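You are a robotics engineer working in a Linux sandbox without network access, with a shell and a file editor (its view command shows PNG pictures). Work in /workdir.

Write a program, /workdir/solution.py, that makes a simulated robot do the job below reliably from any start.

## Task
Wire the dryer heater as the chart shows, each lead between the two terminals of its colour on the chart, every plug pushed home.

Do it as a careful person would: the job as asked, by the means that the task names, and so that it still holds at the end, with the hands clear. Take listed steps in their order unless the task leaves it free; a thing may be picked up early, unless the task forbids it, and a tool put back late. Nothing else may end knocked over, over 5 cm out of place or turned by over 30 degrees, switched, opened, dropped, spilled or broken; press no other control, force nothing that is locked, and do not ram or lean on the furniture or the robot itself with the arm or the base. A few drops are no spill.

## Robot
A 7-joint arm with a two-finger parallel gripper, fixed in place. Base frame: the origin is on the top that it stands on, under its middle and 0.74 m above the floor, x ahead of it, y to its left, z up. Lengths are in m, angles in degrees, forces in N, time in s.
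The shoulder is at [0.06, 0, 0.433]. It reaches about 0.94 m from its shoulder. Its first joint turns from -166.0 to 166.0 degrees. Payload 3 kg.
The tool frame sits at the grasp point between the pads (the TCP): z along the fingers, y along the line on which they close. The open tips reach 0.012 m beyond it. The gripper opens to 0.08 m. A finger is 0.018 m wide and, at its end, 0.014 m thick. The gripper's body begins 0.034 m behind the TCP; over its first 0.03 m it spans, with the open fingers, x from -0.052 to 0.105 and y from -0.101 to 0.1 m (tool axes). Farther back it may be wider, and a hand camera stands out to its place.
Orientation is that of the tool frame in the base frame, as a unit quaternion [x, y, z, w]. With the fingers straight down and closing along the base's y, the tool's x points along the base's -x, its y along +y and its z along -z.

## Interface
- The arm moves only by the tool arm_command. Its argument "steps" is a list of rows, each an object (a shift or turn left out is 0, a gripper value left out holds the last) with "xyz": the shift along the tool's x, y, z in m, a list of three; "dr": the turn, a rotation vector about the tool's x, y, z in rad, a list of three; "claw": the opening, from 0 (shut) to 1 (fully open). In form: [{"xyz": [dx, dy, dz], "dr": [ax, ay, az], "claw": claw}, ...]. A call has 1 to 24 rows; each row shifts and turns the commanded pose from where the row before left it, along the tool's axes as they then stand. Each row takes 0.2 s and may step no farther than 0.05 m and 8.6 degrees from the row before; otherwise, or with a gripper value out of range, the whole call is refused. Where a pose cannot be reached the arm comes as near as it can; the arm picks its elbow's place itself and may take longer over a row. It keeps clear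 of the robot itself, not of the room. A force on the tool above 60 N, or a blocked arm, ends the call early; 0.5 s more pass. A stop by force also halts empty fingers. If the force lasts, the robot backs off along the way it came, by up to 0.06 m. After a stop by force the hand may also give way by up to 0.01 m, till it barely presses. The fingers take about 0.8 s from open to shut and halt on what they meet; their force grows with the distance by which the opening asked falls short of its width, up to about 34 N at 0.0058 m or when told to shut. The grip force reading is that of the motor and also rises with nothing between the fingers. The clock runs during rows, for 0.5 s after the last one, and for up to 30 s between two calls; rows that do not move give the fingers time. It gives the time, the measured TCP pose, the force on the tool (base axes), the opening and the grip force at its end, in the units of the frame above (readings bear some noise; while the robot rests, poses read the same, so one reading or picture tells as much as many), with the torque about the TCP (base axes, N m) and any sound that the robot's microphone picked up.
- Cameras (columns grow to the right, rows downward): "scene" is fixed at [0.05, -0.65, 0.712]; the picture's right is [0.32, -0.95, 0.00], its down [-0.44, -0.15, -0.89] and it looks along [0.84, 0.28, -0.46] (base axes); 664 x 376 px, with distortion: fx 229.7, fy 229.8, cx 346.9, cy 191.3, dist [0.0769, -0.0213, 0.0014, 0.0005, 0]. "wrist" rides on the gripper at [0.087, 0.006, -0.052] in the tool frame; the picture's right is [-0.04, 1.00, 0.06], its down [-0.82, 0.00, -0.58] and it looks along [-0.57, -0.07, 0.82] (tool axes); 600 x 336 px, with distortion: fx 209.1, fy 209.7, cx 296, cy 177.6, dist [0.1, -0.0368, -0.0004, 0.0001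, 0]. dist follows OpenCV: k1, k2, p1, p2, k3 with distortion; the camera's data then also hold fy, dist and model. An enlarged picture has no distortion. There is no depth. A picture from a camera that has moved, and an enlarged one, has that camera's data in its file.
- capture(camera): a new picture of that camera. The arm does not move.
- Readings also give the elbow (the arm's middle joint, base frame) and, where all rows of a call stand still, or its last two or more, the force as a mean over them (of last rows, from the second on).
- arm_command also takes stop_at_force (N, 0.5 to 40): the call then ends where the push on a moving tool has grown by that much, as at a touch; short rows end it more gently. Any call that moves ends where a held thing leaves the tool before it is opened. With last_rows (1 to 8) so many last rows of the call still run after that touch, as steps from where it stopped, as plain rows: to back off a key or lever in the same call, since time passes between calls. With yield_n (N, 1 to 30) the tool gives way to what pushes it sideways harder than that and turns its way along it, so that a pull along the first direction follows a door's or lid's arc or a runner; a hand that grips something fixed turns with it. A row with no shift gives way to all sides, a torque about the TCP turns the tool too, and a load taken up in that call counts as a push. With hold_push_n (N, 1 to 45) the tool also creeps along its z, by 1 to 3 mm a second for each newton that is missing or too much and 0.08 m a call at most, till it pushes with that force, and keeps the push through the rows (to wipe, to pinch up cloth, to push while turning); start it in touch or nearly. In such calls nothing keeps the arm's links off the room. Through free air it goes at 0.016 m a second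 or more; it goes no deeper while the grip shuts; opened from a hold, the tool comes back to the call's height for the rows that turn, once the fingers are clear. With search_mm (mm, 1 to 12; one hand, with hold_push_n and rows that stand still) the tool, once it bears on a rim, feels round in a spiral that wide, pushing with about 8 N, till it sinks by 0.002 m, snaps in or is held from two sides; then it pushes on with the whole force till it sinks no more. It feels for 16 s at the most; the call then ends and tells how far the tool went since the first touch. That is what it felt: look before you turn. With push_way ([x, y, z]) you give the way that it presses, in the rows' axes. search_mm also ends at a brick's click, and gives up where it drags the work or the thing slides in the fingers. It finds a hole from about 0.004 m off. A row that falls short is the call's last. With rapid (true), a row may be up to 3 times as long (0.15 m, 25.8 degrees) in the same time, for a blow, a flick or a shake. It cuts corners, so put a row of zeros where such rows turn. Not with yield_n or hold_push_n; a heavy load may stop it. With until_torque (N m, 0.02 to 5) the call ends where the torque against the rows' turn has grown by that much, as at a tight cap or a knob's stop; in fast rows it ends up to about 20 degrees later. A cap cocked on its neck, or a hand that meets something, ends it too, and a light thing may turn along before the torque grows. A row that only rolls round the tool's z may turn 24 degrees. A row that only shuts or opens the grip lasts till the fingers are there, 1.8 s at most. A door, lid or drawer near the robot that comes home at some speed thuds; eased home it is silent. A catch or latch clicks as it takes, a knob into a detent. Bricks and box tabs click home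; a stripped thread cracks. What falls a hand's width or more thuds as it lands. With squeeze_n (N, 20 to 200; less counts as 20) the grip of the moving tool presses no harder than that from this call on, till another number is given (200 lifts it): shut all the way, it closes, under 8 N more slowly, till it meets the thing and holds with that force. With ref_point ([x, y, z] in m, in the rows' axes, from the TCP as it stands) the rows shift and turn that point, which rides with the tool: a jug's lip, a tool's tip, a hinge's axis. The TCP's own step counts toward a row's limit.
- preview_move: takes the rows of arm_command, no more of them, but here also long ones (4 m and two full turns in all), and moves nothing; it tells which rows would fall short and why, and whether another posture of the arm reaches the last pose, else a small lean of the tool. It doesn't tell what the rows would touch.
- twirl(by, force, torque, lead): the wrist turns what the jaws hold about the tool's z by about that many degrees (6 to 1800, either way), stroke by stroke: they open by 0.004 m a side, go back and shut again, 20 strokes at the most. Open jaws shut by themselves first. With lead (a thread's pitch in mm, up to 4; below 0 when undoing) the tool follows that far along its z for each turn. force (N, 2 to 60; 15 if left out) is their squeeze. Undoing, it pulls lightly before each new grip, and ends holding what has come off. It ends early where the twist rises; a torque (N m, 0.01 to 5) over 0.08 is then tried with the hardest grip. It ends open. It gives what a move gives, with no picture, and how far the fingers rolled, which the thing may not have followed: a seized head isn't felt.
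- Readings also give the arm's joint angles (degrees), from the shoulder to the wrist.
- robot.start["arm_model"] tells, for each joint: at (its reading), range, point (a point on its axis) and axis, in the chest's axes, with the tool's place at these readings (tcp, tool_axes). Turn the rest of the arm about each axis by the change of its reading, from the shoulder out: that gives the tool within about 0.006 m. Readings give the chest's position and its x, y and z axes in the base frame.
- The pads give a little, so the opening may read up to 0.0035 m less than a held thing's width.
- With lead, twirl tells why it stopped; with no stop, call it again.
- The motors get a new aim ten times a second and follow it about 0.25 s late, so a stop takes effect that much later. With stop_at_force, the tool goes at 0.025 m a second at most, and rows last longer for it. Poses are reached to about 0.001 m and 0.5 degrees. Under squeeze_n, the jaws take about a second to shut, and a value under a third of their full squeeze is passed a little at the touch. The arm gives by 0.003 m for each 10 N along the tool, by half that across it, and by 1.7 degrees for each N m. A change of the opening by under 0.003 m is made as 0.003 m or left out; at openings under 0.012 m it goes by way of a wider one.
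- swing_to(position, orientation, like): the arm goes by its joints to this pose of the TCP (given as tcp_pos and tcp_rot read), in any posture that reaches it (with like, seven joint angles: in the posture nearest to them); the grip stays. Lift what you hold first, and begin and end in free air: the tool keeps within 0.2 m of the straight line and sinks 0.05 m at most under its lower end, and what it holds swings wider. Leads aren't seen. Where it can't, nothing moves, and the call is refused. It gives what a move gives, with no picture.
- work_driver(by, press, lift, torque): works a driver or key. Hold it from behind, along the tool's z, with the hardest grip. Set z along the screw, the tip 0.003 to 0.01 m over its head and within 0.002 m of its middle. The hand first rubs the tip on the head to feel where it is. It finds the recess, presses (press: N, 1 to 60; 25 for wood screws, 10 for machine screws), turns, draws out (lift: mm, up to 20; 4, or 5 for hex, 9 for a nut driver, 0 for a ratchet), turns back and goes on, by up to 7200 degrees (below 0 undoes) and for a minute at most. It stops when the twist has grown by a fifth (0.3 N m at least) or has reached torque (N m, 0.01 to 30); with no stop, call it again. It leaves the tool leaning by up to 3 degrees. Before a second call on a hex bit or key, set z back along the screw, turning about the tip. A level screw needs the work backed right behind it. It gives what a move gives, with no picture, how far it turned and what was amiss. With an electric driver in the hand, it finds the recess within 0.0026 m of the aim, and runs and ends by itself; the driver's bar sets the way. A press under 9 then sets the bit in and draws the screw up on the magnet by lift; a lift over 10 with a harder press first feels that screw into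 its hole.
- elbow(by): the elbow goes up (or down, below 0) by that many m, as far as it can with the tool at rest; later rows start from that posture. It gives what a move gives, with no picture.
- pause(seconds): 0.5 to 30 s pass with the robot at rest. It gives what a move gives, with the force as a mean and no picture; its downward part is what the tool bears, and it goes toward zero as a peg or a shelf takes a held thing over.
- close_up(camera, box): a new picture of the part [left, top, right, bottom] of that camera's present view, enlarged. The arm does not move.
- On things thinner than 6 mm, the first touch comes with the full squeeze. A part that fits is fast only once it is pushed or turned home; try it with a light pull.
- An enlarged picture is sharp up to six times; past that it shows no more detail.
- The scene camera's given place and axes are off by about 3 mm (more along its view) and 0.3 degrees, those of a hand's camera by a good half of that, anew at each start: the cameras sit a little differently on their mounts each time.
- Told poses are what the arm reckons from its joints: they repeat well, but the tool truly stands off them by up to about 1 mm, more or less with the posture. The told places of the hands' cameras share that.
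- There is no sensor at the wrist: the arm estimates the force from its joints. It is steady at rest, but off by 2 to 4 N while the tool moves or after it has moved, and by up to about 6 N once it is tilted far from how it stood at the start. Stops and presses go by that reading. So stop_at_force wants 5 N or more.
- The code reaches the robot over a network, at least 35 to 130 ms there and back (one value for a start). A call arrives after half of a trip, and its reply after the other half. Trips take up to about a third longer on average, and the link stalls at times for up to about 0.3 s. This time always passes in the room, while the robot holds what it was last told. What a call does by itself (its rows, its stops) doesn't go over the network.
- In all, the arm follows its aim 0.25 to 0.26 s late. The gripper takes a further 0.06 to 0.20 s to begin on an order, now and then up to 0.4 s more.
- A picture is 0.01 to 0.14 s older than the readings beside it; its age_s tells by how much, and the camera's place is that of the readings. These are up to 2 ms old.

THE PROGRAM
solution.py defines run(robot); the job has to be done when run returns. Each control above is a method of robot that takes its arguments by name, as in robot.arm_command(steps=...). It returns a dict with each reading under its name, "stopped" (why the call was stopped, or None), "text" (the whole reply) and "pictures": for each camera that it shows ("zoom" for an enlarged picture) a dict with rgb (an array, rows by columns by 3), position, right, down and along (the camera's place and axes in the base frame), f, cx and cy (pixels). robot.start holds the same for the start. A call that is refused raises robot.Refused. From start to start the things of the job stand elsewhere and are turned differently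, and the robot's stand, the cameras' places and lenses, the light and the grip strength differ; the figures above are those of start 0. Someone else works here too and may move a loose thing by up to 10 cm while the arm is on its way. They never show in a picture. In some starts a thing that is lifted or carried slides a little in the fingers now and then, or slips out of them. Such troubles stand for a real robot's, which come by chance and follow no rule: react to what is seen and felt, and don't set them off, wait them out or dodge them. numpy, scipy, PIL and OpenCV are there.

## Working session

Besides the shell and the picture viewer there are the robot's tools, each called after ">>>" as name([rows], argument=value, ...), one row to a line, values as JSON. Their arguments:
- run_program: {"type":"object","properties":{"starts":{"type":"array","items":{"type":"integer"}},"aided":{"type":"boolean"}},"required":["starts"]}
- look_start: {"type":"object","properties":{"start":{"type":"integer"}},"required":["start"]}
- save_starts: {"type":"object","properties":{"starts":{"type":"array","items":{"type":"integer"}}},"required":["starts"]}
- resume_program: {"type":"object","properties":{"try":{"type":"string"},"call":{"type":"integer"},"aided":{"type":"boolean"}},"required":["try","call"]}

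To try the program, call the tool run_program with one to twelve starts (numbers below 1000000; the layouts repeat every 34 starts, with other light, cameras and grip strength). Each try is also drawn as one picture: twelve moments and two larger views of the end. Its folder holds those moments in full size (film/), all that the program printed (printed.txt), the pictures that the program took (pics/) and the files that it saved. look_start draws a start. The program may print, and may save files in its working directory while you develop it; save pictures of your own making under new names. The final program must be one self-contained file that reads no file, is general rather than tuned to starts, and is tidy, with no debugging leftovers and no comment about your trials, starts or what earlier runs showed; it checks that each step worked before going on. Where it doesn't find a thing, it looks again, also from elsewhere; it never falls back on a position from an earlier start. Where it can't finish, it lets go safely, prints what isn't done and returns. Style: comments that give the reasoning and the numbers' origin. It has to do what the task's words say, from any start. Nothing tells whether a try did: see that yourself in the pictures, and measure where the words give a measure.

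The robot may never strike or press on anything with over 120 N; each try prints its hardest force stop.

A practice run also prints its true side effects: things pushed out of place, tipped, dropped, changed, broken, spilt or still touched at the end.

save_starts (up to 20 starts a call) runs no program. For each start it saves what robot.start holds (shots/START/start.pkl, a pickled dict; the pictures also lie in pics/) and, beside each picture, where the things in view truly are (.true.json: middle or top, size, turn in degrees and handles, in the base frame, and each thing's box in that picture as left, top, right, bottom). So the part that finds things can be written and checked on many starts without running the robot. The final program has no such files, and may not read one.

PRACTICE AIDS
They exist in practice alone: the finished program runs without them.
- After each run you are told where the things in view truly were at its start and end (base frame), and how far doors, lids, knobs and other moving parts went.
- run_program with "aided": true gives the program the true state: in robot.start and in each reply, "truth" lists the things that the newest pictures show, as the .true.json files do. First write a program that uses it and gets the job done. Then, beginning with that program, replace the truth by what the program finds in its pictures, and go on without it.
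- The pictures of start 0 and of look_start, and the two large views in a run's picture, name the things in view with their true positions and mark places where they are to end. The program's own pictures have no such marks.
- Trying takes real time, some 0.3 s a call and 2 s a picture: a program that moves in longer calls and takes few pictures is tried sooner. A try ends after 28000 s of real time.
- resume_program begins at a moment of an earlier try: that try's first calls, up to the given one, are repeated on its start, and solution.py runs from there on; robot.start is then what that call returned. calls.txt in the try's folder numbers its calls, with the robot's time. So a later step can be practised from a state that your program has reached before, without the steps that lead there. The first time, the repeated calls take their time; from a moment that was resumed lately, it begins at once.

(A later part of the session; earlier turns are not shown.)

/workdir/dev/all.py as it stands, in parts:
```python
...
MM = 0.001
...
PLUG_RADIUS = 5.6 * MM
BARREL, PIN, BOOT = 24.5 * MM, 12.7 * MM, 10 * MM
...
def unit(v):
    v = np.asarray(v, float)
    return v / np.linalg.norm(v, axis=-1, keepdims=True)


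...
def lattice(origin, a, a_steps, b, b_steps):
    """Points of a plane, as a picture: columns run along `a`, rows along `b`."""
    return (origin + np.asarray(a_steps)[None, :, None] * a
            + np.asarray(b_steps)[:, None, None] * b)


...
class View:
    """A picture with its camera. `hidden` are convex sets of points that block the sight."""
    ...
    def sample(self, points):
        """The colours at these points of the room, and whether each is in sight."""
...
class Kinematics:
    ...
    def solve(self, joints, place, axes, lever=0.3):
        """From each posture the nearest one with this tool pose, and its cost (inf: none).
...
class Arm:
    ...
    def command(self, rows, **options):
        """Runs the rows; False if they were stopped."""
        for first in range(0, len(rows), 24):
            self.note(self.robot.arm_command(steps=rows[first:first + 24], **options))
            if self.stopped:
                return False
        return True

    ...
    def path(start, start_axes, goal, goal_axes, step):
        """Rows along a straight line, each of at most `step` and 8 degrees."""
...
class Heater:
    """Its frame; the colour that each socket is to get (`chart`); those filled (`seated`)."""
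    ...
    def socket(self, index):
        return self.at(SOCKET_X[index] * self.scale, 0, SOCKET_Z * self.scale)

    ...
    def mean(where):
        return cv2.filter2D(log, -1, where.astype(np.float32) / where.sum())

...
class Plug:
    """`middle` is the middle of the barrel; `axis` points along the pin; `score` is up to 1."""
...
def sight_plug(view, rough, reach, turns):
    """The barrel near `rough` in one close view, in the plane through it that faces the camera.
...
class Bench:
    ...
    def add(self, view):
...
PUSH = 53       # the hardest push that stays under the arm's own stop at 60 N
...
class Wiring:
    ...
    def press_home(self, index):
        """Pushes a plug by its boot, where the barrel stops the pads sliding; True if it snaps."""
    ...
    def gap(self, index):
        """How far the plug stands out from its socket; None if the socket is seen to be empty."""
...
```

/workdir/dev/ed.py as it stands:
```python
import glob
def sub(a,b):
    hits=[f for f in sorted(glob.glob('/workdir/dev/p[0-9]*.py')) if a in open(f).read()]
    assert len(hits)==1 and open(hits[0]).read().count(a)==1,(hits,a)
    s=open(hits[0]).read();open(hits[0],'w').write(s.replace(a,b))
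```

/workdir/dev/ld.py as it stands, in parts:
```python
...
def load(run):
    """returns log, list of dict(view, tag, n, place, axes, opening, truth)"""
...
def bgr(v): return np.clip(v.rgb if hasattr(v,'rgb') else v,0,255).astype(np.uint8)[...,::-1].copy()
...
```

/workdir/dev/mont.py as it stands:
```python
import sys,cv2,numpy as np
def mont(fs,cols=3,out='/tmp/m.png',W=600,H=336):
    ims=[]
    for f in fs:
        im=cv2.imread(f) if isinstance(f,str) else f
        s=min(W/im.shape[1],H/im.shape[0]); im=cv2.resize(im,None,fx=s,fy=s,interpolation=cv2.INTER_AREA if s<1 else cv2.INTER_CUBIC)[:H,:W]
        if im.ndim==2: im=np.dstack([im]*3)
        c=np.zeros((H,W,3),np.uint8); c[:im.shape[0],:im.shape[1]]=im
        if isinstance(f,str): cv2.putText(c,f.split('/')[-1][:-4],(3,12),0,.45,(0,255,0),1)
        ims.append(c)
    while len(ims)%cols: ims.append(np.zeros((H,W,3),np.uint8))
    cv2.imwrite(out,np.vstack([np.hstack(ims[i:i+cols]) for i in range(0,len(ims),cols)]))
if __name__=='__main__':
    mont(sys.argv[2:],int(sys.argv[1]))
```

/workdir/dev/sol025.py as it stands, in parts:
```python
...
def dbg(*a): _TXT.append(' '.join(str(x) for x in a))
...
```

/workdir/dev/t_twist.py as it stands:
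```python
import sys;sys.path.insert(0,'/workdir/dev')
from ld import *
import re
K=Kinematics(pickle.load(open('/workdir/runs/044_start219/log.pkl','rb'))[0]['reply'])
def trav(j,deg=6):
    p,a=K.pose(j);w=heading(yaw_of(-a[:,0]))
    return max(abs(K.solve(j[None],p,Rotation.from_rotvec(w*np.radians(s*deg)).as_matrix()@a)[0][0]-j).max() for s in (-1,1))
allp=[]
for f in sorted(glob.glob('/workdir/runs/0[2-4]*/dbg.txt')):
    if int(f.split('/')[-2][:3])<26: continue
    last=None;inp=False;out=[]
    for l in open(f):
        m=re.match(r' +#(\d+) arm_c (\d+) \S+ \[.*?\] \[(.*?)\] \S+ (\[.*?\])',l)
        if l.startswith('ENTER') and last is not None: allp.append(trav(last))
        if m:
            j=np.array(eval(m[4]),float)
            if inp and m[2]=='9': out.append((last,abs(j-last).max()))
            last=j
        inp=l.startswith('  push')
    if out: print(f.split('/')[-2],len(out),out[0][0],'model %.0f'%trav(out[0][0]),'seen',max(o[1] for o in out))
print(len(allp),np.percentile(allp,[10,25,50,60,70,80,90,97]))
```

```bash
cd /workdir; sed -i "s/^r=_R();r.start=\(.*\);K=Kinematics(r.start)/K=Kinematics(\1)/" dev/t_twist.py; python3 dev/t_twist.py
```

```text
029_start12 2 [ 70.  47.   0. 114.  -1.  19. -73.] model 9 seen 1.0
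029_start22 1 [ 66.  40.   0. 132.  -3.   8. -73.] model 9 seen 1.0
029_start32 2 [53. 55. -7. 96.  6. 28. 81.] model 10 seen 0.0
030_start106 1 [  0.  37.  11. 142. -17.   0. -69.] model 10 seen 1.0
030_start126 2 [ 84.  56. -36. 115.  53.  28.  65.] model 9 seen 1.0
030_start133 2 [ 59.  45.   0. 118.  -2.  16. -65.] model 9 seen 1.0
030_start134 1 [ 46.  46.  -1. 116.   3.  17.  79.] model 9 seen 1.0
038_start47 1 [ 28.  37.   0. 136. -13.   8. -53.] model 8 seen 2.0
038_start48 19 [ 53.  63. -45. 121.  59.  26.  54.] model 9 seen 1.0
038_start77 1 [ -33.   41.   31.  154. -119.   21.   22.] model 15 seen 2.0
040_start58 1 [ 82.  56. -36. 115.  55.  29.  62.] model 9 seen 1.0
040_start67 7 [-13.  38.  -3. 140.  -1.   1. -89.] model 10 seen 3.0
044_start205 2 [ -3.  34.  -8. 150. -41.  -5. -47.] model 16 seen 16.0
044_start212 2 [ 16.  36.  -2. 143. -14.   0. -65.] model 10 seen 1.0
045_start219 13 [  28.   38.    5.  142. -101.    4.   10.] model 33 seen 49.0
492 [ 9.07  9.33  9.56  9.82 10.92 15.49 22.3  31.87]
```

```bash
cd /workdir/dev; python3 - <<'EOF'
from ed import sub
sub('''    def push(self, mouth, axes, limit):''','''    def twists(self):
        """Rows that twist a plug to and fro: a tight one then goes in with a third less force."""
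        arm, turn = self.arm, self.heater.inward * np.radians(3)
        for steps in (2, -2):
            twisted = Rotation.from_rotvec(turn * steps).as_matrix() @ arm.axes
            joints, _ = arm.kinematics.solve(arm.joints[None], arm.place, twisted)
            # A bent wrist does it with 10 degrees. For a straight one the whole arm would swing,
            # stray from its line and ram the socket.
            if abs(joints - arm.joints).max() > 12:
                return []
        return [{"dr": (turn * sign @ arm.axes).tolist()} for sign in (1, 1, -1, -1, -1, -1, 1, 1)]

    def push(self, mouth, axes, limit):''')
sub('''        # Twisted to and fro, a tight plug goes in with a third less force.
        twists = [{"dr": (way * np.radians(by)).tolist()} for by in (3, 3, -3, -3, -3, -3, 3, 3)]
''','')
sub('''            if "snap" in arm.heard or depth > limit or force > PUSH:
                break
            arm.command(ahead * 3 if force < 33 else ahead + twists)
''','''            if ("snap" in arm.heard or depth > limit or force > PUSH
                    or not arm.command(ahead * 3 if force < 33 else ahead + self.twists())):
                break
''')
EOF
cd ..; cat > /tmp/x.py <<'EOF'

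_ls=Wiring.leave_socket; _done=set()
def _l(s):
    _ls(s)
    for k in s.heater.seated-_done:
        _done.add(k); s.gap(k); s.press_home(k); dbg('TW',len(s.twists()),s.arm.joints[4:6].round()); _ls(s)
Wiring.leave_socket=_l
ROUNDS=7
EOF
dev/mkres 044_start219 "[]" "$(cat /tmp/x.py)"
```

```text
(no output)
```

>>> resume_program(try="044_start219", call=1)

```text
start 219: the program ran to its end; ended at 857 s after 555 calls; force stops 0; side effects: none; picture: runs/046_start219/film.png
truly, at the start (base frame, m): yellow lead middle [0.361, 0.131, -0.007]; yellow plug middle [0.259, 0.139, -0.004], turned 70.0 degrees; yellow plug middle [0.279, 0.191, -0.004], turned 70.0 degrees; black lead middle [0.473, 0.207, -0.007]; black plug middle [0.374, 0.231, -0.004], turned 60.0 degrees; black plug middle [0.402, 0.28, -0.004], turned 60.0 degrees; red lead middle [0.53, 0.292, -0.007]; red plug middle [0.462, 0.369, -0.004], turned 25.0 degrees; red plug middle [0.513, 0.393, -0.004], turned 25.0 degrees; blue lead middle [0.599, 0.388, -0.007]; blue plug middle [0.545, 0.475, -0.004], turned 16.0 degrees; blue plug middle [0.599, 0.491, -0.004], turned 16.0 degrees
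truly, at the end (base frame, m): yellow lead middle [0.468, 0.317, 0.023]; yellow plug middle [0.479, 0.418, 0.034], turned 34.0 degrees; yellow plug middle [0.366, 0.342, 0.034], turned 34.0 degrees; black lead middle [0.385, 0.25, 0.014]; black plug middle [0.265, 0.275, 0.034], turned 34.0 degrees; black plug middle [0.407, 0.37, 0.034], turned 33.0 degrees; red lead middle [0.368, 0.229, 0.016]; red plug middle [0.294, 0.295, 0.034], turned 34.0 degrees; red plug middle [0.336, 0.323, 0.034], turned 34.0 degrees; blue lead middle [0.599, 0.388, -0.007]; blue plug middle [0.545, 0.475, -0.004], turned 16.0 degrees; blue plug middle [0.599, 0.491, -0.004], turned 16.0 degrees
Stopped because 7 moves were not enough. Terminals still to be wired: [6, 8]
rounds 7
real 926 cpu 27
```

```bash
cd /workdir; dev/tx -v runs/046_start219 | sed 's/.*ENTER//' | cut -c1-230
```

```text
== 046_start219
 5 [0.1 7.1 -0.2] PUSH 13.7 21N snap g5:1.5 0.9 PRESS 0.002 PUSH -8.6 54N set() TW 8 [-10 10] S |
 1 [0.6 -0 -0.5] SEARCH [0.1 8.5 0.7] it sank and PUSH 13.3 21N snap g1:-0.5 0.73 PRESS 0.002 PUSH -8.7 53N set() TW 0 [-101 4] S |
 @175 red [66 -79] d37 c2.09 CORD 0 -2 0.8 T-0.9 -4.5 G2.3 LAY [43 -195] 0 S |
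 2 [0.1 6.1 -0.5] PUSH 14.2 22N snap g2:1.9 0.83 PRESS 0.002 PUSH -8.6 55N set() TW 0 [-51 -7] S |
 3 [-0 7.7 0.3] PUSH 13.2 22N snap g3:1.3 0.79 PRESS 0.0043 PUSH 1.2 54N set() TW 8 [-30 -0] S |
 4 [0.1 7.4 0.1] PUSH 13.6 21N snap g4:-0.3 0.7 PRESS 0.0036 PUSH 1.2 54N set() TW 8 [-34 6] S |
 7 [-0.1 6.5 0.2] PUSH 13.4 21N snap g7:0.3 0.92 PRESS 0.002 PUSH -8.1 55N set() TW 8 [-21 21] S END None 7 |
```

```bash
cd /workdir; dev/mk
```

```text
(no output)
```

>>> run_program(starts=[241,258,259,260,261,263,264,265,266,269,270,271])

```text
start 241: the program ran to its end; ended at 960 s after 652 calls; force stops 0; side effects: none; picture: runs/047_start241/film.png
truly, at the start (base frame, m): yellow lead middle [0.378, -0.053, 0.001]; yellow plug middle [0.336, 0.039, 0.004], turned 9.0 degrees; yellow plug middle [0.391, 0.048, 0.004], turned 9.0 degrees; black lead middle [0.493, -0.063, 0.001]; black plug middle [0.434, 0.02, 0.004], turned 19.0 degrees; black plug middle [0.487, 0.038, 0.004], turned 19.0 degrees; red lead middle [0.606, -0.088, 0.002]; red plug middle [0.585, 0.011, 0.004], turned -3.0 degrees; red plug middle [0.64, 0.007, 0.004], turned -4.0 degrees; blue lead middle [0.586, -0.009, 0.001]; blue plug middle [0.568, 0.091, 0.004], turned -6.0 degrees; blue plug middle [0.624, 0.085, 0.004], turned -6.0 degrees; wiring chart middle [0.602, 0.374, 0.138], turned -1.0 degrees
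truly, at the end (base frame, m): yellow lead middle [0.559, 0.023, 0.036]; yellow plug middle [0.618, 0.108, 0.04], turned 8.0 degrees; yellow plug middle [0.489, 0.089, 0.04], turned 10.0 degrees; black lead middle [0.47, -0.004, 0.025]; black plug middle [0.374, 0.072, 0.04], turned 9.0 degrees; black plug middle [0.537, 0.097, 0.04], turned 8.0 degrees; red lead middle [0.444, -0.008, 0.021]; red plug middle [0.456, 0.084, 0.04], turned 9.0 degrees; red plug middle [0.408, 0.077, 0.04], turned 9.0 degrees; blue lead middle [0.619, 0.01, 0.028]; blue plug middle [0.572, 0.098, 0.04], turned 12.0 degrees; blue plug middle [0.652, 0.114, 0.04], turned 8.0 degrees; wiring chart middle [0.602, 0.374, 0.138], turned -1.0 degrees
All eight plugs are home.
rounds 14
real 984 cpu 56

start 258: the program ran to its end; ended at 742 s after 527 calls; force stops 0; side effects: none; picture: runs/047_start258/film.png
truly, at the start (base frame, m): yellow lead middle [0.35, 0.07, -0.005]; yellow plug middle [0.315, 0.166, -0.002], turned 4.0 degrees; yellow plug middle [0.371, 0.17, -0.002], turned 4.0 degrees; black lead middle [0.464, 0.118, -0.005]; black plug middle [0.445, 0.218, -0.002], turned -5.0 degrees; black plug middle [0.501, 0.213, -0.002], turned -5.0 degrees; red lead middle [0.63, 0.07, -0.005]; red plug middle [0.583, 0.16, -0.002], turned 12.0 degrees; red plug middle [0.637, 0.171, -0.002], turned 12.0 degrees; blue lead middle [0.683, 0.165, -0.005]; blue plug middle [0.652, 0.262, -0.002], turned 2.0 degrees; blue plug middle [0.708, 0.264, -0.002], turned 2.0 degrees
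truly, at the end (base frame, m): yellow lead middle [0.566, 0.189, 0.024]; yellow plug middle [0.615, 0.279, 0.035], turned 11.0 degrees; yellow plug middle [0.485, 0.254, 0.035], turned 11.0 degrees; black lead middle [0.467, 0.16, 0.015]; black plug middle [0.369, 0.231, 0.035], turned 12.0 degrees; black plug middle [0.533, 0.263, 0.035], turned 11.0 degrees; red lead middle [0.437, 0.148, 0.023]; red plug middle [0.402, 0.237, 0.035], turned 11.0 degrees; red plug middle [0.451, 0.247, 0.035], turned 11.0 degrees; blue lead middle [0.626, 0.184, 0.016]; blue plug middle [0.567, 0.27, 0.035], turned 11.0 degrees; blue plug middle [0.649, 0.286, 0.035], turned 11.0 degrees; wiring chart middle [0.506, 0.544, 0.134], turned 2.0 degrees
All eight plugs are home.
rounds 10
real 714 cpu 34

start 259: the program ran to its end; ended at 880 s after 629 calls; force stops 0; side effects: none; picture: runs/047_start259/film.png
truly, at the start (base frame, m): yellow lead middle [0.189, 0.13, -0.002]; yellow plug middle [0.189, 0.232, 0.001], turned -16.0 degrees; yellow plug middle [0.243, 0.217, 0.001], turned -16.0 degrees; black lead middle [0.378, 0.026, -0.002]; black plug middle [0.368, 0.128, 0.001], turned -10.0 degrees; black plug middle [0.423, 0.118, 0.001], turned -10.0 degrees; red lead middle [0.52, 0.049, -0.002]; red plug middle [0.46, 0.132, 0.001], turned 20.0 degrees; red plug middle [0.513, 0.151, 0.001], turned 20.0 degrees; blue lead middle [0.746, 0.201, -0.002]; blue plug middle [0.72, 0.3, 0.001], turned -1.0 degrees; blue plug middle [0.776, 0.299, 0.001], turned -1.0 degrees
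truly, at the end (base frame, m): yellow lead middle [0.551, 0.158, 0.023]; yellow plug middle [0.462, 0.231, 0.039], turned 14.0 degrees; yellow plug middle [0.595, 0.264, 0.039], turned 14.0 degrees; black lead middle [0.449, 0.136, 0.021]; black plug middle [0.344, 0.2, 0.039], turned 14.0 degrees; black plug middle [0.511, 0.243, 0.039], turned 14.0 degrees; red lead middle [0.433, 0.125, 0.019]; red plug middle [0.378, 0.209, 0.039], turned 15.0 degrees; red plug middle [0.428, 0.222, 0.039], turned 14.0 degrees; blue lead middle [0.61, 0.17, 0.019]; blue plug middle [0.546, 0.252, 0.039], turned 14.0 degrees; blue plug middle [0.63, 0.273, 0.039], turned 14.0 degrees; wiring chart middle [0.394, 0.473, 0.128], turned 20.0 degrees
All eight plugs are home.
rounds 12
real 839 cpu 36

start 260: the program ran to its end; ended at 1087 s after 769 calls; force stops 0; side effects: none; picture: runs/047_start260/film.png
truly, at the start (base frame, m): yellow lead middle [0.356, 0.223, -0.005]; yellow plug middle [0.257, 0.244, -0.002], turned 62.0 degrees; yellow plug middle [0.283, 0.294, -0.002], turned 62.0 degrees; black lead middle [0.335, 0.324, -0.003]; black plug middle [0.238, 0.357, -0.002], turned 57.0 degrees; black plug middle [0.27, 0.402, -0.001], turned 53.0 degrees; red lead middle [0.345, 0.382, -0.005]; red plug middle [0.284, 0.464, -0.002], turned 21.0 degrees; red plug middle [0.336, 0.482, -0.002], turned 21.0 degrees; blue lead middle [0.443, 0.517, -0.005]; blue plug middle [0.352, 0.563, -0.002], turned 47.0 degrees; blue plug middle [0.39, 0.604, -0.002], turned 47.0 degrees; wiring chart middle [0.132, 0.699, 0.122], turned 54.0 degrees
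truly, at the end (base frame, m): yellow lead middle [0.357, 0.455, 0.018]; yellow plug middle [0.243, 0.454, 0.035], turned 55.0 degrees; yellow plug middle [0.319, 0.56, 0.035], turned 54.0 degrees; black lead middle [0.241, 0.382, 0.065]; black plug middle [0.176, 0.358, 0.035], turned -124.0 degrees; black plug middle [0.271, 0.493, 0.035], turned 54.0 degrees; red lead middle [0.22, 0.35, 0.053]; red plug middle [0.196, 0.386, 0.035], turned 55.0 degrees; red plug middle [0.224, 0.426, 0.035], turned 55.0 degrees; blue lead middle [0.392, 0.499, 0.016]; blue plug middle [0.291, 0.521, 0.035], turned 55.0 degrees; blue plug middle [0.339, 0.588, 0.035], turned 55.0 degrees; wiring chart middle [0.132, 0.699, 0.122], turned 54.0 degrees
All eight plugs are home.
rounds 16
real 1148 cpu 57

start 261: the program ran to its end; ended at 899 s after 602 calls; force stops 0; side effects: none; picture: runs/047_start261/film.png
truly, at the start (base frame, m): yellow lead middle [0.232, -0.254, 0.001]; yellow plug middle [0.28, -0.165, 0.004], turned -44.0 degrees; yellow plug middle [0.32, -0.204, 0.004], turned -44.0 degrees; black lead middle [0.264, -0.438, 0.001]; black plug middle [0.306, -0.336, 0.004], turned -33.0 degrees; black plug middle [0.352, -0.393, 0.004], turned -45.0 degrees; red lead middle [0.367, -0.476, 0.001]; red plug middle [0.427, -0.394, 0.004], turned -49.0 degrees; red plug middle [0.461, -0.438, 0.004], turned -53.0 degrees; blue lead middle [0.437, -0.57, 0.001]; blue plug middle [0.502, -0.491, 0.004], turned -56.0 degrees; blue plug middle [0.534, -0.537, 0.004], turned -56.0 degrees; wiring chart middle [0.659, -0.088, 0.139], turned -50.0 degrees
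truly, at the end (base frame, m): yellow lead middle [0.382, -0.401, 0.03]; yellow plug middle [0.488, -0.408, 0.042], turned -54.0 degrees; yellow plug middle [0.408, -0.301, 0.041], turned -52.0 degrees; black lead middle [0.317, -0.325, 0.02]; black plug middle [0.337, -0.206, 0.041], turned -53.0 degrees; black plug middle [0.438, -0.34, 0.041], turned -54.0 degrees; red lead middle [0.295, -0.31, 0.023]; red plug middle [0.356, -0.234, 0.041], turned -53.0 degrees; red plug middle [0.387, -0.273, 0.041], turned -53.0 degrees; blue lead middle [0.407, -0.458, 0.022]; blue plug middle [0.458, -0.368, 0.041], turned -53.0 degrees; blue plug middle [0.509, -0.436, 0.041], turned -54.0 degrees
All eight plugs are home.
rounds 12
real 863 cpu 41

start 263: the program ran to its end; ended at 642 s after 449 calls; force stops 0; side effects: none; picture: runs/047_start263/film.png
truly, at the start (base frame, m): yellow lead middle [0.28, 0.198, -0.007]; yellow plug middle [0.188, 0.242, -0.003], turned 48.0 degrees; yellow plug middle [0.225, 0.284, -0.003], turned 48.0 degrees; black lead middle [0.404, 0.274, -0.007]; black plug middle [0.309, 0.313, -0.003], turned 52.0 degrees; black plug middle [0.343, 0.357, -0.003], turned 52.0 degrees; red lead middle [0.452, 0.415, -0.007]; red plug middle [0.372, 0.479, -0.003], turned 35.0 degrees; red plug middle [0.418, 0.511, -0.003], turned 35.0 degrees; blue lead middle [0.63, 0.453, -0.007]; blue plug middle [0.532, 0.484, -0.003], turned 57.0 degrees; blue plug middle [0.563, 0.531, -0.003], turned 57.0 degrees
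truly, at the end (base frame, m): yellow lead middle [0.406, 0.418, 0.024]; yellow plug middle [0.41, 0.522, 0.035], turned 38.0 degrees; yellow plug middle [0.302, 0.437, 0.035], turned 39.0 degrees; black lead middle [0.328, 0.347, 0.014]; black plug middle [0.206, 0.362, 0.035], turned 39.0 degrees; black plug middle [0.342, 0.469, 0.035], turned 38.0 degrees; red lead middle [0.311, 0.331, 0.017]; red plug middle [0.274, 0.416, 0.035], turned 38.0 degrees; red plug middle [0.234, 0.384, 0.035], turned 38.0 degrees; blue lead middle [0.462, 0.442, 0.015]; blue plug middle [0.37, 0.491, 0.035], turned 38.0 degrees; blue plug middle [0.438, 0.544, 0.035], turned 38.0 degrees; wiring chart middle [0.248, 0.747, 0.126], turned 27.0 degrees
All eight plugs are home.
rounds 9
real 618 cpu 33

start 264: the program ran to its end; ended at 843 s after 571 calls; force stops 0; side effects: none; picture: runs/047_start264/film.png
truly, at the start (base frame, m): yellow lead middle [0.054, -0.392, -0.007]; yellow plug middle [0.066, -0.29, -0.003], turned -22.0 degrees; yellow plug middle [0.118, -0.311, -0.003], turned -22.0 degrees; black lead middle [0.188, -0.387, -0.007]; black plug middle [0.248, -0.303, -0.003], turned -52.0 degrees; black plug middle [0.283, -0.347, -0.003], turned -52.0 degrees; red lead middle [0.253, -0.452, -0.007]; red plug middle [0.344, -0.405, -0.003], turned -79.0 degrees; red plug middle [0.355, -0.46, -0.003], turned -79.0 degrees; blue lead middle [0.467, -0.602, -0.007]; blue plug middle [0.487, -0.501, -0.003], turned -27.0 degrees; blue plug middle [0.537, -0.526, -0.003], turned -27.0 degrees; wiring chart middle [0.469, -0.093, 0.125], turned -68.0 degrees
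truly, at the end (base frame, m): yellow lead middle [0.287, -0.424, 0.02]; yellow plug middle [0.389, -0.423, 0.036], turned -49.0 degrees; yellow plug middle [0.295, -0.319, 0.036], turned -48.0 degrees; black lead middle [0.205, -0.346, 0.014]; black plug middle [0.213, -0.224, 0.036], turned -48.0 degrees; black plug middle [0.33, -0.357, 0.036], turned -49.0 degrees; red lead middle [0.226, -0.327, 0.052]; red plug middle [0.272, -0.291, 0.036], turned 131.0 degrees; red plug middle [0.237, -0.252, 0.036], turned 132.0 degrees; blue lead middle [0.309, -0.477, 0.017]; blue plug middle [0.354, -0.384, 0.036], turned -48.0 degrees; blue plug middle [0.413, -0.45, 0.036], turned -48.0 degrees; wiring chart middle [0.469, -0.093, 0.125], turned -68.0 degrees
All eight plugs are home.
rounds 11
real 832 cpu 41

start 265: the program ran to its end; ended at 603 s after 433 calls; force stops 0; side effects: none; picture: runs/047_start265/film.png
truly, at the start (base frame, m): yellow lead middle [0.255, -0.113, 0.0]; yellow plug middle [0.314, -0.029, 0.003], turned -51.0 degrees; yellow plug middle [0.349, -0.073, 0.003], turned -51.0 degrees; black lead middle [0.404, -0.177, 0.0]; black plug middle [0.414, -0.075, 0.003], turned -21.0 degrees; black plug middle [0.466, -0.095, 0.003], turned -21.0 degrees; red lead middle [0.558, -0.258, 0.0]; red plug middle [0.566, -0.155, 0.003], turned -21.0 degrees; red plug middle [0.619, -0.175, 0.003], turned -21.0 degrees; blue lead middle [0.647, -0.275, 0.0]; blue plug middle [0.665, -0.174, 0.003], turned -26.0 degrees; blue plug middle [0.715, -0.199, 0.003], turned -26.0 degrees
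truly, at the end (base frame, m): yellow lead middle [0.545, -0.134, 0.023]; yellow plug middle [0.63, -0.074, 0.042], turned -15.0 degrees; yellow plug middle [0.496, -0.041, 0.042], turned -13.0 degrees; black lead middle [0.44, -0.117, 0.022]; black plug middle [0.377, -0.011, 0.042], turned -14.0 degrees; black plug middle [0.546, -0.053, 0.042], turned -15.0 degrees; red lead middle [0.41, -0.112, 0.026]; red plug middle [0.461, -0.031, 0.042], turned -15.0 degrees; red plug middle [0.412, -0.019, 0.042], turned -14.0 degrees; blue lead middle [0.598, -0.166, 0.022]; blue plug middle [0.58, -0.062, 0.042], turned -14.0 degrees; blue plug middle [0.665, -0.085, 0.042], turned -14.0 degrees; wiring chart middle [0.578, 0.186, 0.14], turned -17.0 degrees
All eight plugs are home.
rounds 8
real 570 cpu 31

start 266: the program ran to its end; ended at 859 s after 633 calls; force stops 0; side effects: none; picture: runs/047_start266/film.png
truly, at the start (base frame, m): yellow lead middle [0.53, 0.599, -0.002]; yellow plug middle [0.593, 0.518, 0.002], turned -158.0 degrees; yellow plug middle [0.541, 0.497, 0.002], turned -158.0 degrees; black lead middle [0.342, 0.454, -0.002]; black plug middle [0.44, 0.416, 0.002], turned -127.0 degrees; black plug middle [0.403, 0.373, 0.002], turned -124.0 degrees; red lead middle [0.253, 0.461, 0.0]; red plug middle [0.354, 0.427, 0.002], turned -121.0 degrees; red plug middle [0.31, 0.379, 0.002], turned -126.0 degrees; blue lead middle [0.143, 0.266, -0.002]; blue plug middle [0.242, 0.237, 0.002], turned -122.0 degrees; blue plug middle [0.212, 0.189, 0.002], turned -122.0 degrees; wiring chart middle [0.534, 0.094, 0.126], turned -130.0 degrees
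truly, at the end (base frame, m): yellow lead middle [0.336, 0.367, 0.031]; yellow plug middle [0.335, 0.264, 0.04], turned -141.0 degrees; yellow plug middle [0.442, 0.35, 0.04], turned -140.0 degrees; black lead middle [0.411, 0.437, 0.019]; black plug middle [0.536, 0.426, 0.04], turned -140.0 degrees; black plug middle [0.403, 0.318, 0.04], turned -142.0 degrees; red lead middle [0.429, 0.462, 0.021]; red plug middle [0.509, 0.404, 0.04], turned -141.0 degrees; red plug middle [0.469, 0.372, 0.04], turned -141.0 degrees; blue lead middle [0.288, 0.338, 0.025]; blue plug middle [0.375, 0.296, 0.039], turned 39.0 degrees; blue plug middle [0.308, 0.242, 0.04], turned 38.0 degrees; wiring chart middle [0.534, 0.094, 0.126], turned -130.0 degrees
All eight plugs are home.
rounds 11
real 828 cpu 38

start 269: the program ran to its end; ended at 1190 s after 852 calls; force stops 0; side effects: none; picture: runs/047_start269/film.png
truly, at the start (base frame, m): yellow lead middle [0.075, 0.254, -0.004]; yellow plug middle [0.028, 0.344, -0.001], turned 11.0 degrees; yellow plug middle [0.083, 0.355, -0.001], turned 11.0 degrees; black lead middle [0.392, 0.357, -0.003]; black plug middle [0.29, 0.364, -0.001], turned 70.0 degrees; black plug middle [0.31, 0.415, 0.0], turned 71.0 degrees; red lead middle [0.416, 0.395, -0.003]; red plug middle [0.38, 0.485, -0.001], turned 1.0 degrees; red plug middle [0.436, 0.499, -0.001], turned 3.0 degrees; blue lead middle [0.521, 0.515, -0.004]; blue plug middle [0.458, 0.595, -0.001], turned 22.0 degrees; blue plug middle [0.51, 0.616, -0.001], turned 22.0 degrees
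truly, at the end (base frame, m): yellow lead middle [0.391, 0.439, 0.028]; yellow plug middle [0.392, 0.541, 0.036], turned 39.0 degrees; yellow plug middle [0.288, 0.459, 0.036], turned 39.0 degrees; black lead middle [0.315, 0.368, 0.019]; black plug middle [0.197, 0.386, 0.036], turned 39.0 degrees; black plug middle [0.327, 0.489, 0.036], turned 38.0 degrees; red lead middle [0.297, 0.345, 0.02]; red plug middle [0.223, 0.407, 0.036], turned 39.0 degrees; red plug middle [0.262, 0.437, 0.036], turned 38.0 degrees; blue lead middle [0.445, 0.461, 0.016]; blue plug middle [0.354, 0.51, 0.036], turned 38.0 degrees; blue plug middle [0.419, 0.562, 0.036], turned 39.0 degrees; wiring chart middle [0.214, 0.753, 0.117], turned 31.0 degrees
All eight plugs are home.
rounds 15
real 1155 cpu 87

start 270: the program ran to its end; ended at 813 s after 548 calls; force stops 0; side effects: none; picture: runs/047_start270/film.png
truly, at the start (base frame, m): yellow lead middle [0.402, 0.526, -0.006]; yellow plug middle [0.503, 0.533, -0.002], turned -102.0 degrees; yellow plug middle [0.491, 0.478, -0.002], turned -102.0 degrees; black lead middle [0.356, 0.536, -0.004]; black plug middle [0.41, 0.449, -0.002], turned -162.0 degrees; black plug middle [0.36, 0.436, -0.002], turned -161.0 degrees; red lead middle [0.262, 0.366, -0.006]; red plug middle [0.364, 0.356, -0.002], turned -112.0 degrees; red plug middle [0.343, 0.304, -0.002], turned -112.0 degrees; blue lead middle [0.165, 0.245, -0.006]; blue plug middle [0.266, 0.26, -0.002], turned -97.0 degrees; blue plug middle [0.259, 0.205, -0.002], turned -97.0 degrees
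truly, at the end (base frame, m): yellow lead middle [0.342, 0.377, 0.033]; yellow plug middle [0.362, 0.265, 0.035], turned -129.0 degrees; yellow plug middle [0.445, 0.369, 0.035], turned 53.0 degrees; black lead middle [0.396, 0.451, 0.015]; black plug middle [0.517, 0.462, 0.034], turned -128.0 degrees; black plug middle [0.414, 0.331, 0.034], turned -129.0 degrees; red lead middle [0.411, 0.473, 0.02]; red plug middle [0.466, 0.396, 0.034], turned -129.0 degrees; red plug middle [0.496, 0.434, 0.035], turned -128.0 degrees; blue lead middle [0.293, 0.331, 0.015]; blue plug middle [0.393, 0.304, 0.034], turned -128.0 degrees; blue plug middle [0.341, 0.239, 0.034], turned -128.0 degrees
All eight plugs are home.
rounds 11
real 743 cpu 36

start 271: the program ran to its end; ended at 946 s after 701 calls; force stops 0; side effects: none; picture: runs/047_start271/film.png
truly, at the start (base frame, m): yellow lead middle [0.175, -0.253, -0.007]; yellow plug middle [0.185, -0.151, -0.004], turned -21.0 degrees; yellow plug middle [0.237, -0.172, -0.004], turned -21.0 degrees; black lead middle [0.337, -0.241, -0.007]; black plug middle [0.302, -0.144, -0.004], turned 4.0 degrees; black plug middle [0.358, -0.14, -0.004], turned 4.0 degrees; red lead middle [0.479, -0.255, -0.005]; red plug middle [0.482, -0.155, -0.004], turned -17.0 degrees; red plug middle [0.535, -0.171, -0.004], turned -17.0 degrees; blue lead middle [0.426, -0.332, -0.007]; blue plug middle [0.458, -0.234, -0.004], turned -34.0 degrees; blue plug middle [0.504, -0.265, -0.004], turned -34.0 degrees
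truly, at the end (base frame, m): yellow lead middle [0.443, -0.205, 0.023]; yellow plug middle [0.527, -0.144, 0.034], turned -14.0 degrees; yellow plug middle [0.395, -0.111, 0.034], turned -14.0 degrees; black lead middle [0.339, -0.187, 0.014]; black plug middle [0.278, -0.081, 0.034], turned -14.0 degrees; black plug middle [0.444, -0.123, 0.034], turned -15.0 degrees; red lead middle [0.315, -0.181, 0.02]; red plug middle [0.36, -0.102, 0.034], turned -15.0 degrees; red plug middle [0.312, -0.089, 0.035], turned -14.0 degrees; blue lead middle [0.496, -0.235, 0.014]; blue plug middle [0.478, -0.132, 0.034], turned -15.0 degrees; blue plug middle [0.561, -0.153, 0.034], turned -14.0 degrees; wiring chart middle [0.599, 0.128, 0.127], turned -6.0 degrees
All eight plugs are home.
rounds 12
real 884 cpu 43
```

```bash
cd /workdir; dev/ty runs/047_* | cut -c1-260; for r in runs/047_*; do echo -n "$(grep -c '^PUSH.*snap' $r/dbg.txt)/$(grep -c BACKSTOP $r/dbg.txt)/$(grep -c ' pop' $r/dbg.txt) "; done
```

```text
== 047_start241
 @337 red [102 -135] c-2.81 cl0.16 z5 y-69 p1.8 0.73 T-1.3 -6.2 G9.8 HELD BACK stopped in row 5: the force on the tool changed by LAY [58 -199] -113 HELD BACK stopped in row 3: the force on the tool changed by SNAG 0 S |
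== 047_start258
== 047_start259
 @236 yellow [-297 -78] d117 s140 l12 c4.50 C FAILED S |
== 047_start260
 @274 yellow [-115 -229] d97 c5.08 cl0.13 C T2.3 -1.3 T2.2 -1.4 G0.0 FAILED S |
 @415 yellow [75 -185] d115 s180 c0.68 cl0.19 GUESS C B 180 0 0.04 T-1.1 -6.7 G3.0 LAY [62 -176] -128 S |
 @669 black [-98 -192] c-2.06 z5 y-141 p0.4 0.88 T-1.2 -6.2 G10.0 ENTER 1 [0.1 11.3 -0.1] PUSH 16.5 55N set() PRESS 0.0041 PUSH -6.3 19N snap SNAG 0 SNAG 0.1 |
== 047_start261
== 047_start263
== 047_start264
 @223 red [-90 -125] d67 s160 c-0.16 cl1.47 C B 160 0 0.0 T11 -8.6 G2.2 LAY [-36 -178] 70 HELD BACK stopped in row 2: the force on the tool changed by S |
== 047_start265
== 047_start266
== 047_start269
 @164 red [-19 -121] d107 c2.60 C T-1.3 -6.9 G3.3 LAY [-52 -225] -60 HELD BACK stopped in row 1: the force on the tool changed by S S |
== 047_start270
 @400 yellow [19 -126] d140 s180 c1.48 cl1.45 GUESS C B 180 0 0.29 T33.2 -8.4 G3.2 LAY [54 -125] 31 S |
== 047_start271
 @110 black [-100 -68] s-20 l10 c-2.74 z5.6 y38 p-0.1 0.87 B -20 0 0.0 T-1 -6.6 G10.3 E1 srch 11.3 32N snap !156 the arm was blocked (arm near the robot's body); the comma SNAG 0 S |
 @257 red [138 -143] c-2.93 z7.6 y-74 p-6.1 0.76 T-1.3 -9.1 G10.0 E2 srch 7.6 53N set() PRESS 0.0044 PUSH -0.4 34N snap S |
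 @327 blue [56 -151] d37 c2.69 C T-1.3 -6.9 G1.0 FAILED S |
 @518 yellow [-162 -116] s20 c2.77 z4.3 y-7 p0.3 0.82 B 20 0 0.0 T-1 -5.3 G10.0 E4 srch 8.6 53N set() S |
8/0/0 8/0/0 8/0/0 8/0/0 8/0/0 8/0/0 8/0/0 8/0/0 8/0/0 8/0/0 8/0/0 7/0/0 
```

```bash
cd /workdir; dev/tx -v runs/047_start241 | sed -E 's/ (d|s|l|c|cl|z|y|p)-?[0-9.]+//g' | cut -c1-200 | tail -9; awk '/ENTER 6/{f=1} f{print; n++} n>22{exit}' runs/047_start241/dbg.txt | tr -s ' ' | cut -c1-130;  python3 - <<'E'
import sys;sys.path.insert(0,'dev')
from ld import *
L,V=load('047_start241')
print(set(str(e['reply'].get('heard')) for e in L if 'reply' in e))
c=[v for v in V if v['tag']=='close'];s=[v for v in V if v['tag']=='survey']
print([v['n'] for v in s[-6:]])
mont([bgr(v['view']) for v in (c[-3],c[-2],s[-1],s[-2])],2)
E
```

```text
 @301 red [-43 -150] 0.75 T-1.1 -7.8 G9.8 ENTER 3 [0 11.8 0.6] PUSH 11.8 4N snap S |
 @337 red [102 -135] 0.73 T-1.3 -6.2 G9.8 HELD BACK stopped in row 5: the force on the tool changed by LAY [58 -199] -113 HELD BACK stopped in row 3: the force on the tool changed by SNAG 0 S |
 @383 red [14 -165] CORD 0 -2 0.74 T-0.9 -4.5 G1.7 LAY [-25 -188] -107 S |
 @417 red [34 -207] 0.79 T-1.1 -7.2 G9.8 ENTER 2 [-0.2 11.4 0.1] PUSH 12.8 10N snap S |
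 @460 black [-22 -100] CORD 0 -4 0.67 T-1.2 -2.8 G1.7 LAY [-28 -195] 6 S |
 @491 black [-22 -146] 0.87 T-1.1 -5.9 G9.5 VIA 128 ENTER 5 [-0 11.2 -0.3] PUSH 13.9 6N snap S S |
 @536 black [-45 -141] CORD 0 -4 0.64 B -20 0 0.0 T-1 -2.6 G2.0 LAY [-135 -172] 92 S |
 @572 black [-150 -143] 0.86 T-1.4 -6.5 G9.8 ENTER 1 [-0 10.6 0.9] PUSH 13.9 6N snap |
 CHECK snap g1:0.1 0.78 g2:2.1 0.78 g3:0.5 0.81 g4:-2.1 0.7 g5:1.3 0.88 g6:-3.7 0.53 g7:0.7 0.87 g8:0.7 0.84 S END None 14 |
ENTER 6 [-0.3 10.8 -0.1]
 push 10.8 5.8 [-0.3 -0.1] set()
 #188 arm_c 3 270.8 [0.5708, 0.0972, 0.0466] [2.4, -4.5, -0.8] 0.0098 [-7, 43, 13, 126, -13, 12, -82] snap 
 push 13.9 4.8 [-0.1 -0.2] {'snap'}
PUSH 13.9 5N {'snap'}
 #189 arm_c 2 271.8 [0.5708, 0.0972, 0.0465] [1.7, -2.8, -0.5] 0.0098 [-7, 43, 13, 125, -13, 12, -82] 
 #190 arm_c 2 273.0 [0.5702, 0.0979, 0.0464] [2.5, 0.4, 0.0] 0.0199 [-7, 43, 13, 126, -13, 12, -82] 
 #191 arm_c 2 274.9 [0.5702, 0.0983, 0.0798] [1.9, 2.0, -1.2] 0.0199 [-9, 38, 16, 128, -12, 15, -83] 
 #192 arm_c 2 276.5 [0.5703, 0.0984, 0.0797] [1.8, 2.0, -1.2] 0.0801 [-9, 38, 16, 128, -12, 14, -83] 
 #193 arm_c 2 278.9 [0.5702, 0.0985, 0.1251] [0.4, 1.6, -0.1] 0.0801 [-12, 31, 19, 131, -10, 19, -83] 
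travel [0.5287 0.012 0.3051] 99 [ -3. -1. 10. 141. -36. 45. -64.] 0.2
 #194 preview_move every row is in reach
 #195 arm_c 7 287.7 [0.5294, 0.0116, 0.3051] [-0.5, 2.4, 1.2] 0.0801 [-1, -1, 9, 141, -35, 45, -64] 
travel [0.5287 0.012 0.3051] 99 [ -2. -1. 10. 141. -36. 45. -64.] 0.1
 #196 swing 0 288.5 [0.5281, 0.0119, 0.3046] [0.2, 0.2, 1.3] 0.0801 [-1, -1, 9, 141, -36, 45, -63] 
 #198 close_up 
 #199 close_up 
 #200 close_up 
SURVEY bla[-30. -62.]15/1.00 bla[-88. -72.]9/0.95 red[ -44. -148.]15/0.99 red[ 98. -134.]-21/0.61 yel[-126. -40.]-3/1.00 yel[-182.
BURDEN {'black': np.float64(0.4)}
 #201 preview_move every row is in reach
HOLD yellow [-126. -42.] dist 0 skew 0 lean 10 cost 4.41 clutter 0.00 
travel [0.4728 0.0485 0.1251] 96 [ 23. 22. -12. 146. 53. 18. -135.] 1.2
{'None', 'snap'}
[530, 531, 532, 536, 572, 652]
```

View /tmp/m.png

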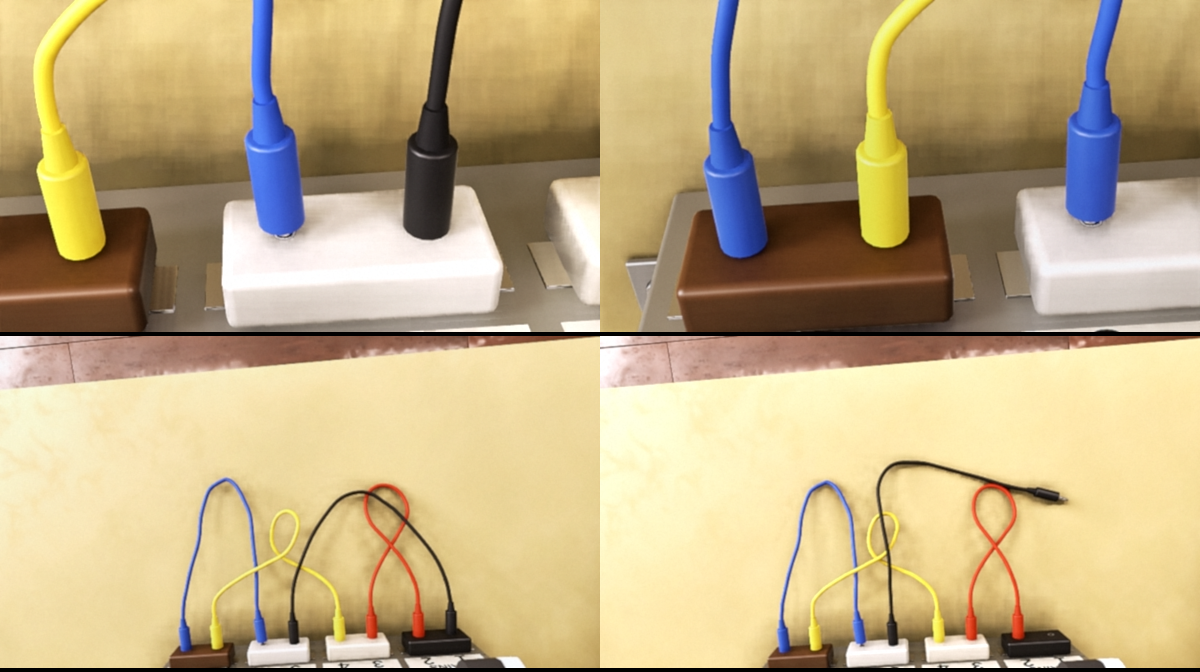

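```bash
cd /workdir; cat > dev/mkgap.py <<'E'
import sys;sys.path.insert(0,'/workdir/dev')
from ld import *
from multiprocessing import Pool
def one(run):
    if os.path.exists(f'/workdir/set/gap_{run}.pk'): return
    L,V=load(run);out=[]
    for v in V:
        if v['tag']!='close' or 'h' not in v['K']: continue
        h=Heater(*v['K']['h'])
        for k in range(8):
            if np.linalg.norm(h.socket(k)-h.inward*BARREL*h.scale/2-v['val'])<1e-4:
                d=dict(v['view'].__dict__);d['rgb']=d['rgb'].astype(np.uint8)
                out.append((run,v['n'],k,v['K']['h'],d))
    pickle.dump(out,open(f'/workdir/set/gap_{run}.pk','wb'))
runs=[r.split('/')[-1] for r in sorted(glob.glob('/workdir/runs/0*')) if r.split('/')[-1][:3] in '024 025 029 030 038 040 041 044 047'.split() or int(r.split('/')[-1][:3])>47]
Pool(4).map(one,runs)
E
time python3 dev/mkgap.py; nproc; cat > dev/t_gap0.py <<'E'
import sys;sys.path.insert(0,'/workdir/dev')
from ld import *
def cases():
    for f in sorted(glob.glob('/workdir/set/gap_*.pk')):
        for run,n,k,h,d in pickle.load(open(f,'rb')):
            v=View.__new__(View);v.__dict__=d;v.rgb=v.rgb.astype(np.float32);h=Heater(*h);h.chart=[0,1,1,2,0,3,2,3]
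            yield run,n,k,h,v
def strip(h,k,v):
    m=h.socket(k)-h.inward*BARREL*h.scale/2;side=unit(np.cross(h.inward,m-v.place))
    im=v.sample(lattice(m,side,np.arange(-12,12,.25)*MM,h.inward,np.arange(-32,26,.25)*MM))[0]
    return bgr(255*(im/255)**.7)
def sheet(ims,n=12):
    while len(ims)%n: ims.append(ims[0]*0)
    cv2.imwrite('/tmp/m.png',np.vstack([np.hstack(ims[i:i+n]) for i in range(0,len(ims),n)]))
if __name__=='__main__':
    C=list(cases());print(len(C))
    sheet([strip(h,k,v) for run,n,k,h,v in C if k==0][::8][:12]+[strip(h,k,v) for run,n,k,h,v in C if k in(3,4)][::15][:12])
E
python3 dev/t_gap0.py
```

```text
2
654multiprocessing.pool.RemoteTraceback: 
"""
Traceback (most recent call last):
  File "/workdir/dev/mkgap.py", line 6, in one
    L,V=load(run);out=[]
        ~~~~^^^^^
  File "/workdir/dev/ld.py", line 13, in load
    r=_R();r.start=L[0]['reply'];arm=Arm(r);V=[];tag=(None,None);K={}
                                     ~~~^^^
  File "/workdir/dev/all.py", line 271, in __init__
    camera = robot.start["pictures"]["wrist"]
             ~~~~~~~~~~~~~~~~~~~~~~~^^^^^^^^^
KeyError: 'wrist'
"""

The above exception was the direct cause of the following exception:

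Traceback (most recent call last):
  File "/workdir/dev/mkgap.py", line 16, in <module>
    Pool(4).map(one,runs)
    ~~~~~~~~~~~^^^^^^^^^^
KeyError: 'wrist'

real	0m15.381s
user	0m22.907s
sys	0m5.835s
```

View /tmp/m.png

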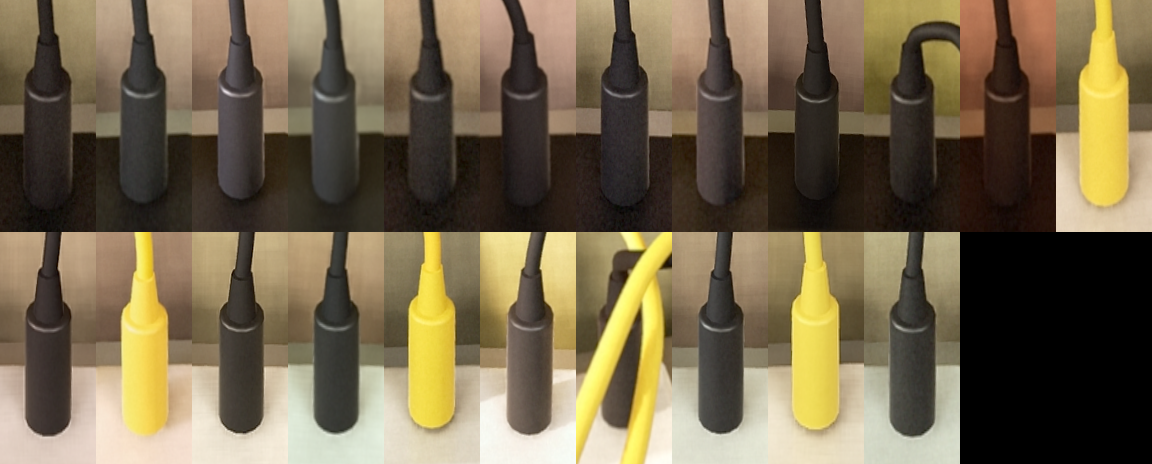

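```bash
cd /workdir; sed -i "s/ 041 / /" dev/mkgap.py; python3 dev/mkgap.py; cd dev; python3 - <<'EOF'
from ed import sub
sub('''def fit_plug(plug, views):''','''def sight_gap(view, heater, home):
    """How far a plug stands out from `home`, by its barrel's ends; and how clearly (up to 1)."""
    gaps = np.arange(-3, 12, 0.2) * MM
    shifts = lattice(home.middle, heater.right, np.arange(-2, 2.1, 0.2) * MM, -heater.inward, gaps)
    side = unit(np.cross(home.axis, home.middle - view.place))
    toward = np.cross(home.axis, side)
    # The outline of the pin's end is the near half of its rim. That of the rear end is the far
    # half, of which the boot hides the middle. The rims are rounded by 0.4 mm.
    sharpness = 0
    for end, angles in ((1, np.arange(-90, 91, 10)), (-1, np.r_[-90:-44:5, 45:91:5])):
        turn = np.radians(angles)[:, None]
        outward = np.sin(turn) * side + end * np.cos(turn) * toward
        rim = (outward * (PLUG_RADIUS * heater.scale - 0.4 * MM)
               + end * home.axis * (BARREL * heater.scale / 2 - 0.4 * MM))
        outer, inner = (np.sqrt(view.sample(shifts[:, :, None] + rim + outward * by)[0])
                        for by in (0.4 * MM, -0.4 * MM))
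        step = np.linalg.norm(outer - inner, axis=-1)
        sharpness += (step / (step + 1.5)).mean(-1).max(-1) / 2
    return gaps[sharpness.argmax()], sharpness.max()


def fit_plug(plug, views):''')
EOF
cat > t_gap.py <<'E'
from t_gap0 import *
R=[];ims=[]
for run,n,k,h,v in cases():
    home=Plug(h.chart[k],h.socket(k)-h.inward*BARREL*h.scale/2,h.inward)
    g,s=sight_gap(v,h,home);R.append((k,g/MM,s))
    if abs(g/MM)>1.3 or s<.3:
        im=strip(h,k,v);p=sight_plug(v,home,12*MM,(0,));ims.append(im)
        for i,t in enumerate((run[1:3]+'_'+run[9:]+' %d'%(k+1),'%.1f %.2f'%(g/MM,s),'%.2f'%p.score)): cv2.putText(im,t,(1,11+13*i),0,.42,(0,255,0),1)
R=np.array(R)
for k in range(8): print(k+1,np.percentile(R[R[:,0]==k,1],[5,25,50,75,95]),np.percentile(R[R[:,0]==k,2],[2,10,50]))
print(len(R),len(ims));sheet(ims[:36])
E
python3 t_gap.py
```

```text
1 [-1.2  -0.8  -0.6   0.    0.76] [0.63 0.64 0.68]
2 [-1.4  -1.2  -1.   -0.6   0.16] [0.69 0.71 0.74]
3 [-1.2 -0.8 -0.6 -0.1  0.6] [0.68 0.73 0.76]
4 [-0.8 -0.6 -0.4  0.   0.8] [0.61 0.64 0.69]
5 [-1.   -0.8  -0.6  -0.2   0.55] [0.73 0.82 0.84]
6 [-1.  -0.8 -0.6 -0.4  0.7] [0.71 0.72 0.75]
7 [-1.56 -1.2  -1.   -0.6   0.2 ] [0.69 0.7  0.74]
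8 [-1.6  -1.2  -0.8  -0.4   0.34] [0.57 0.7  0.73]
686 59
```

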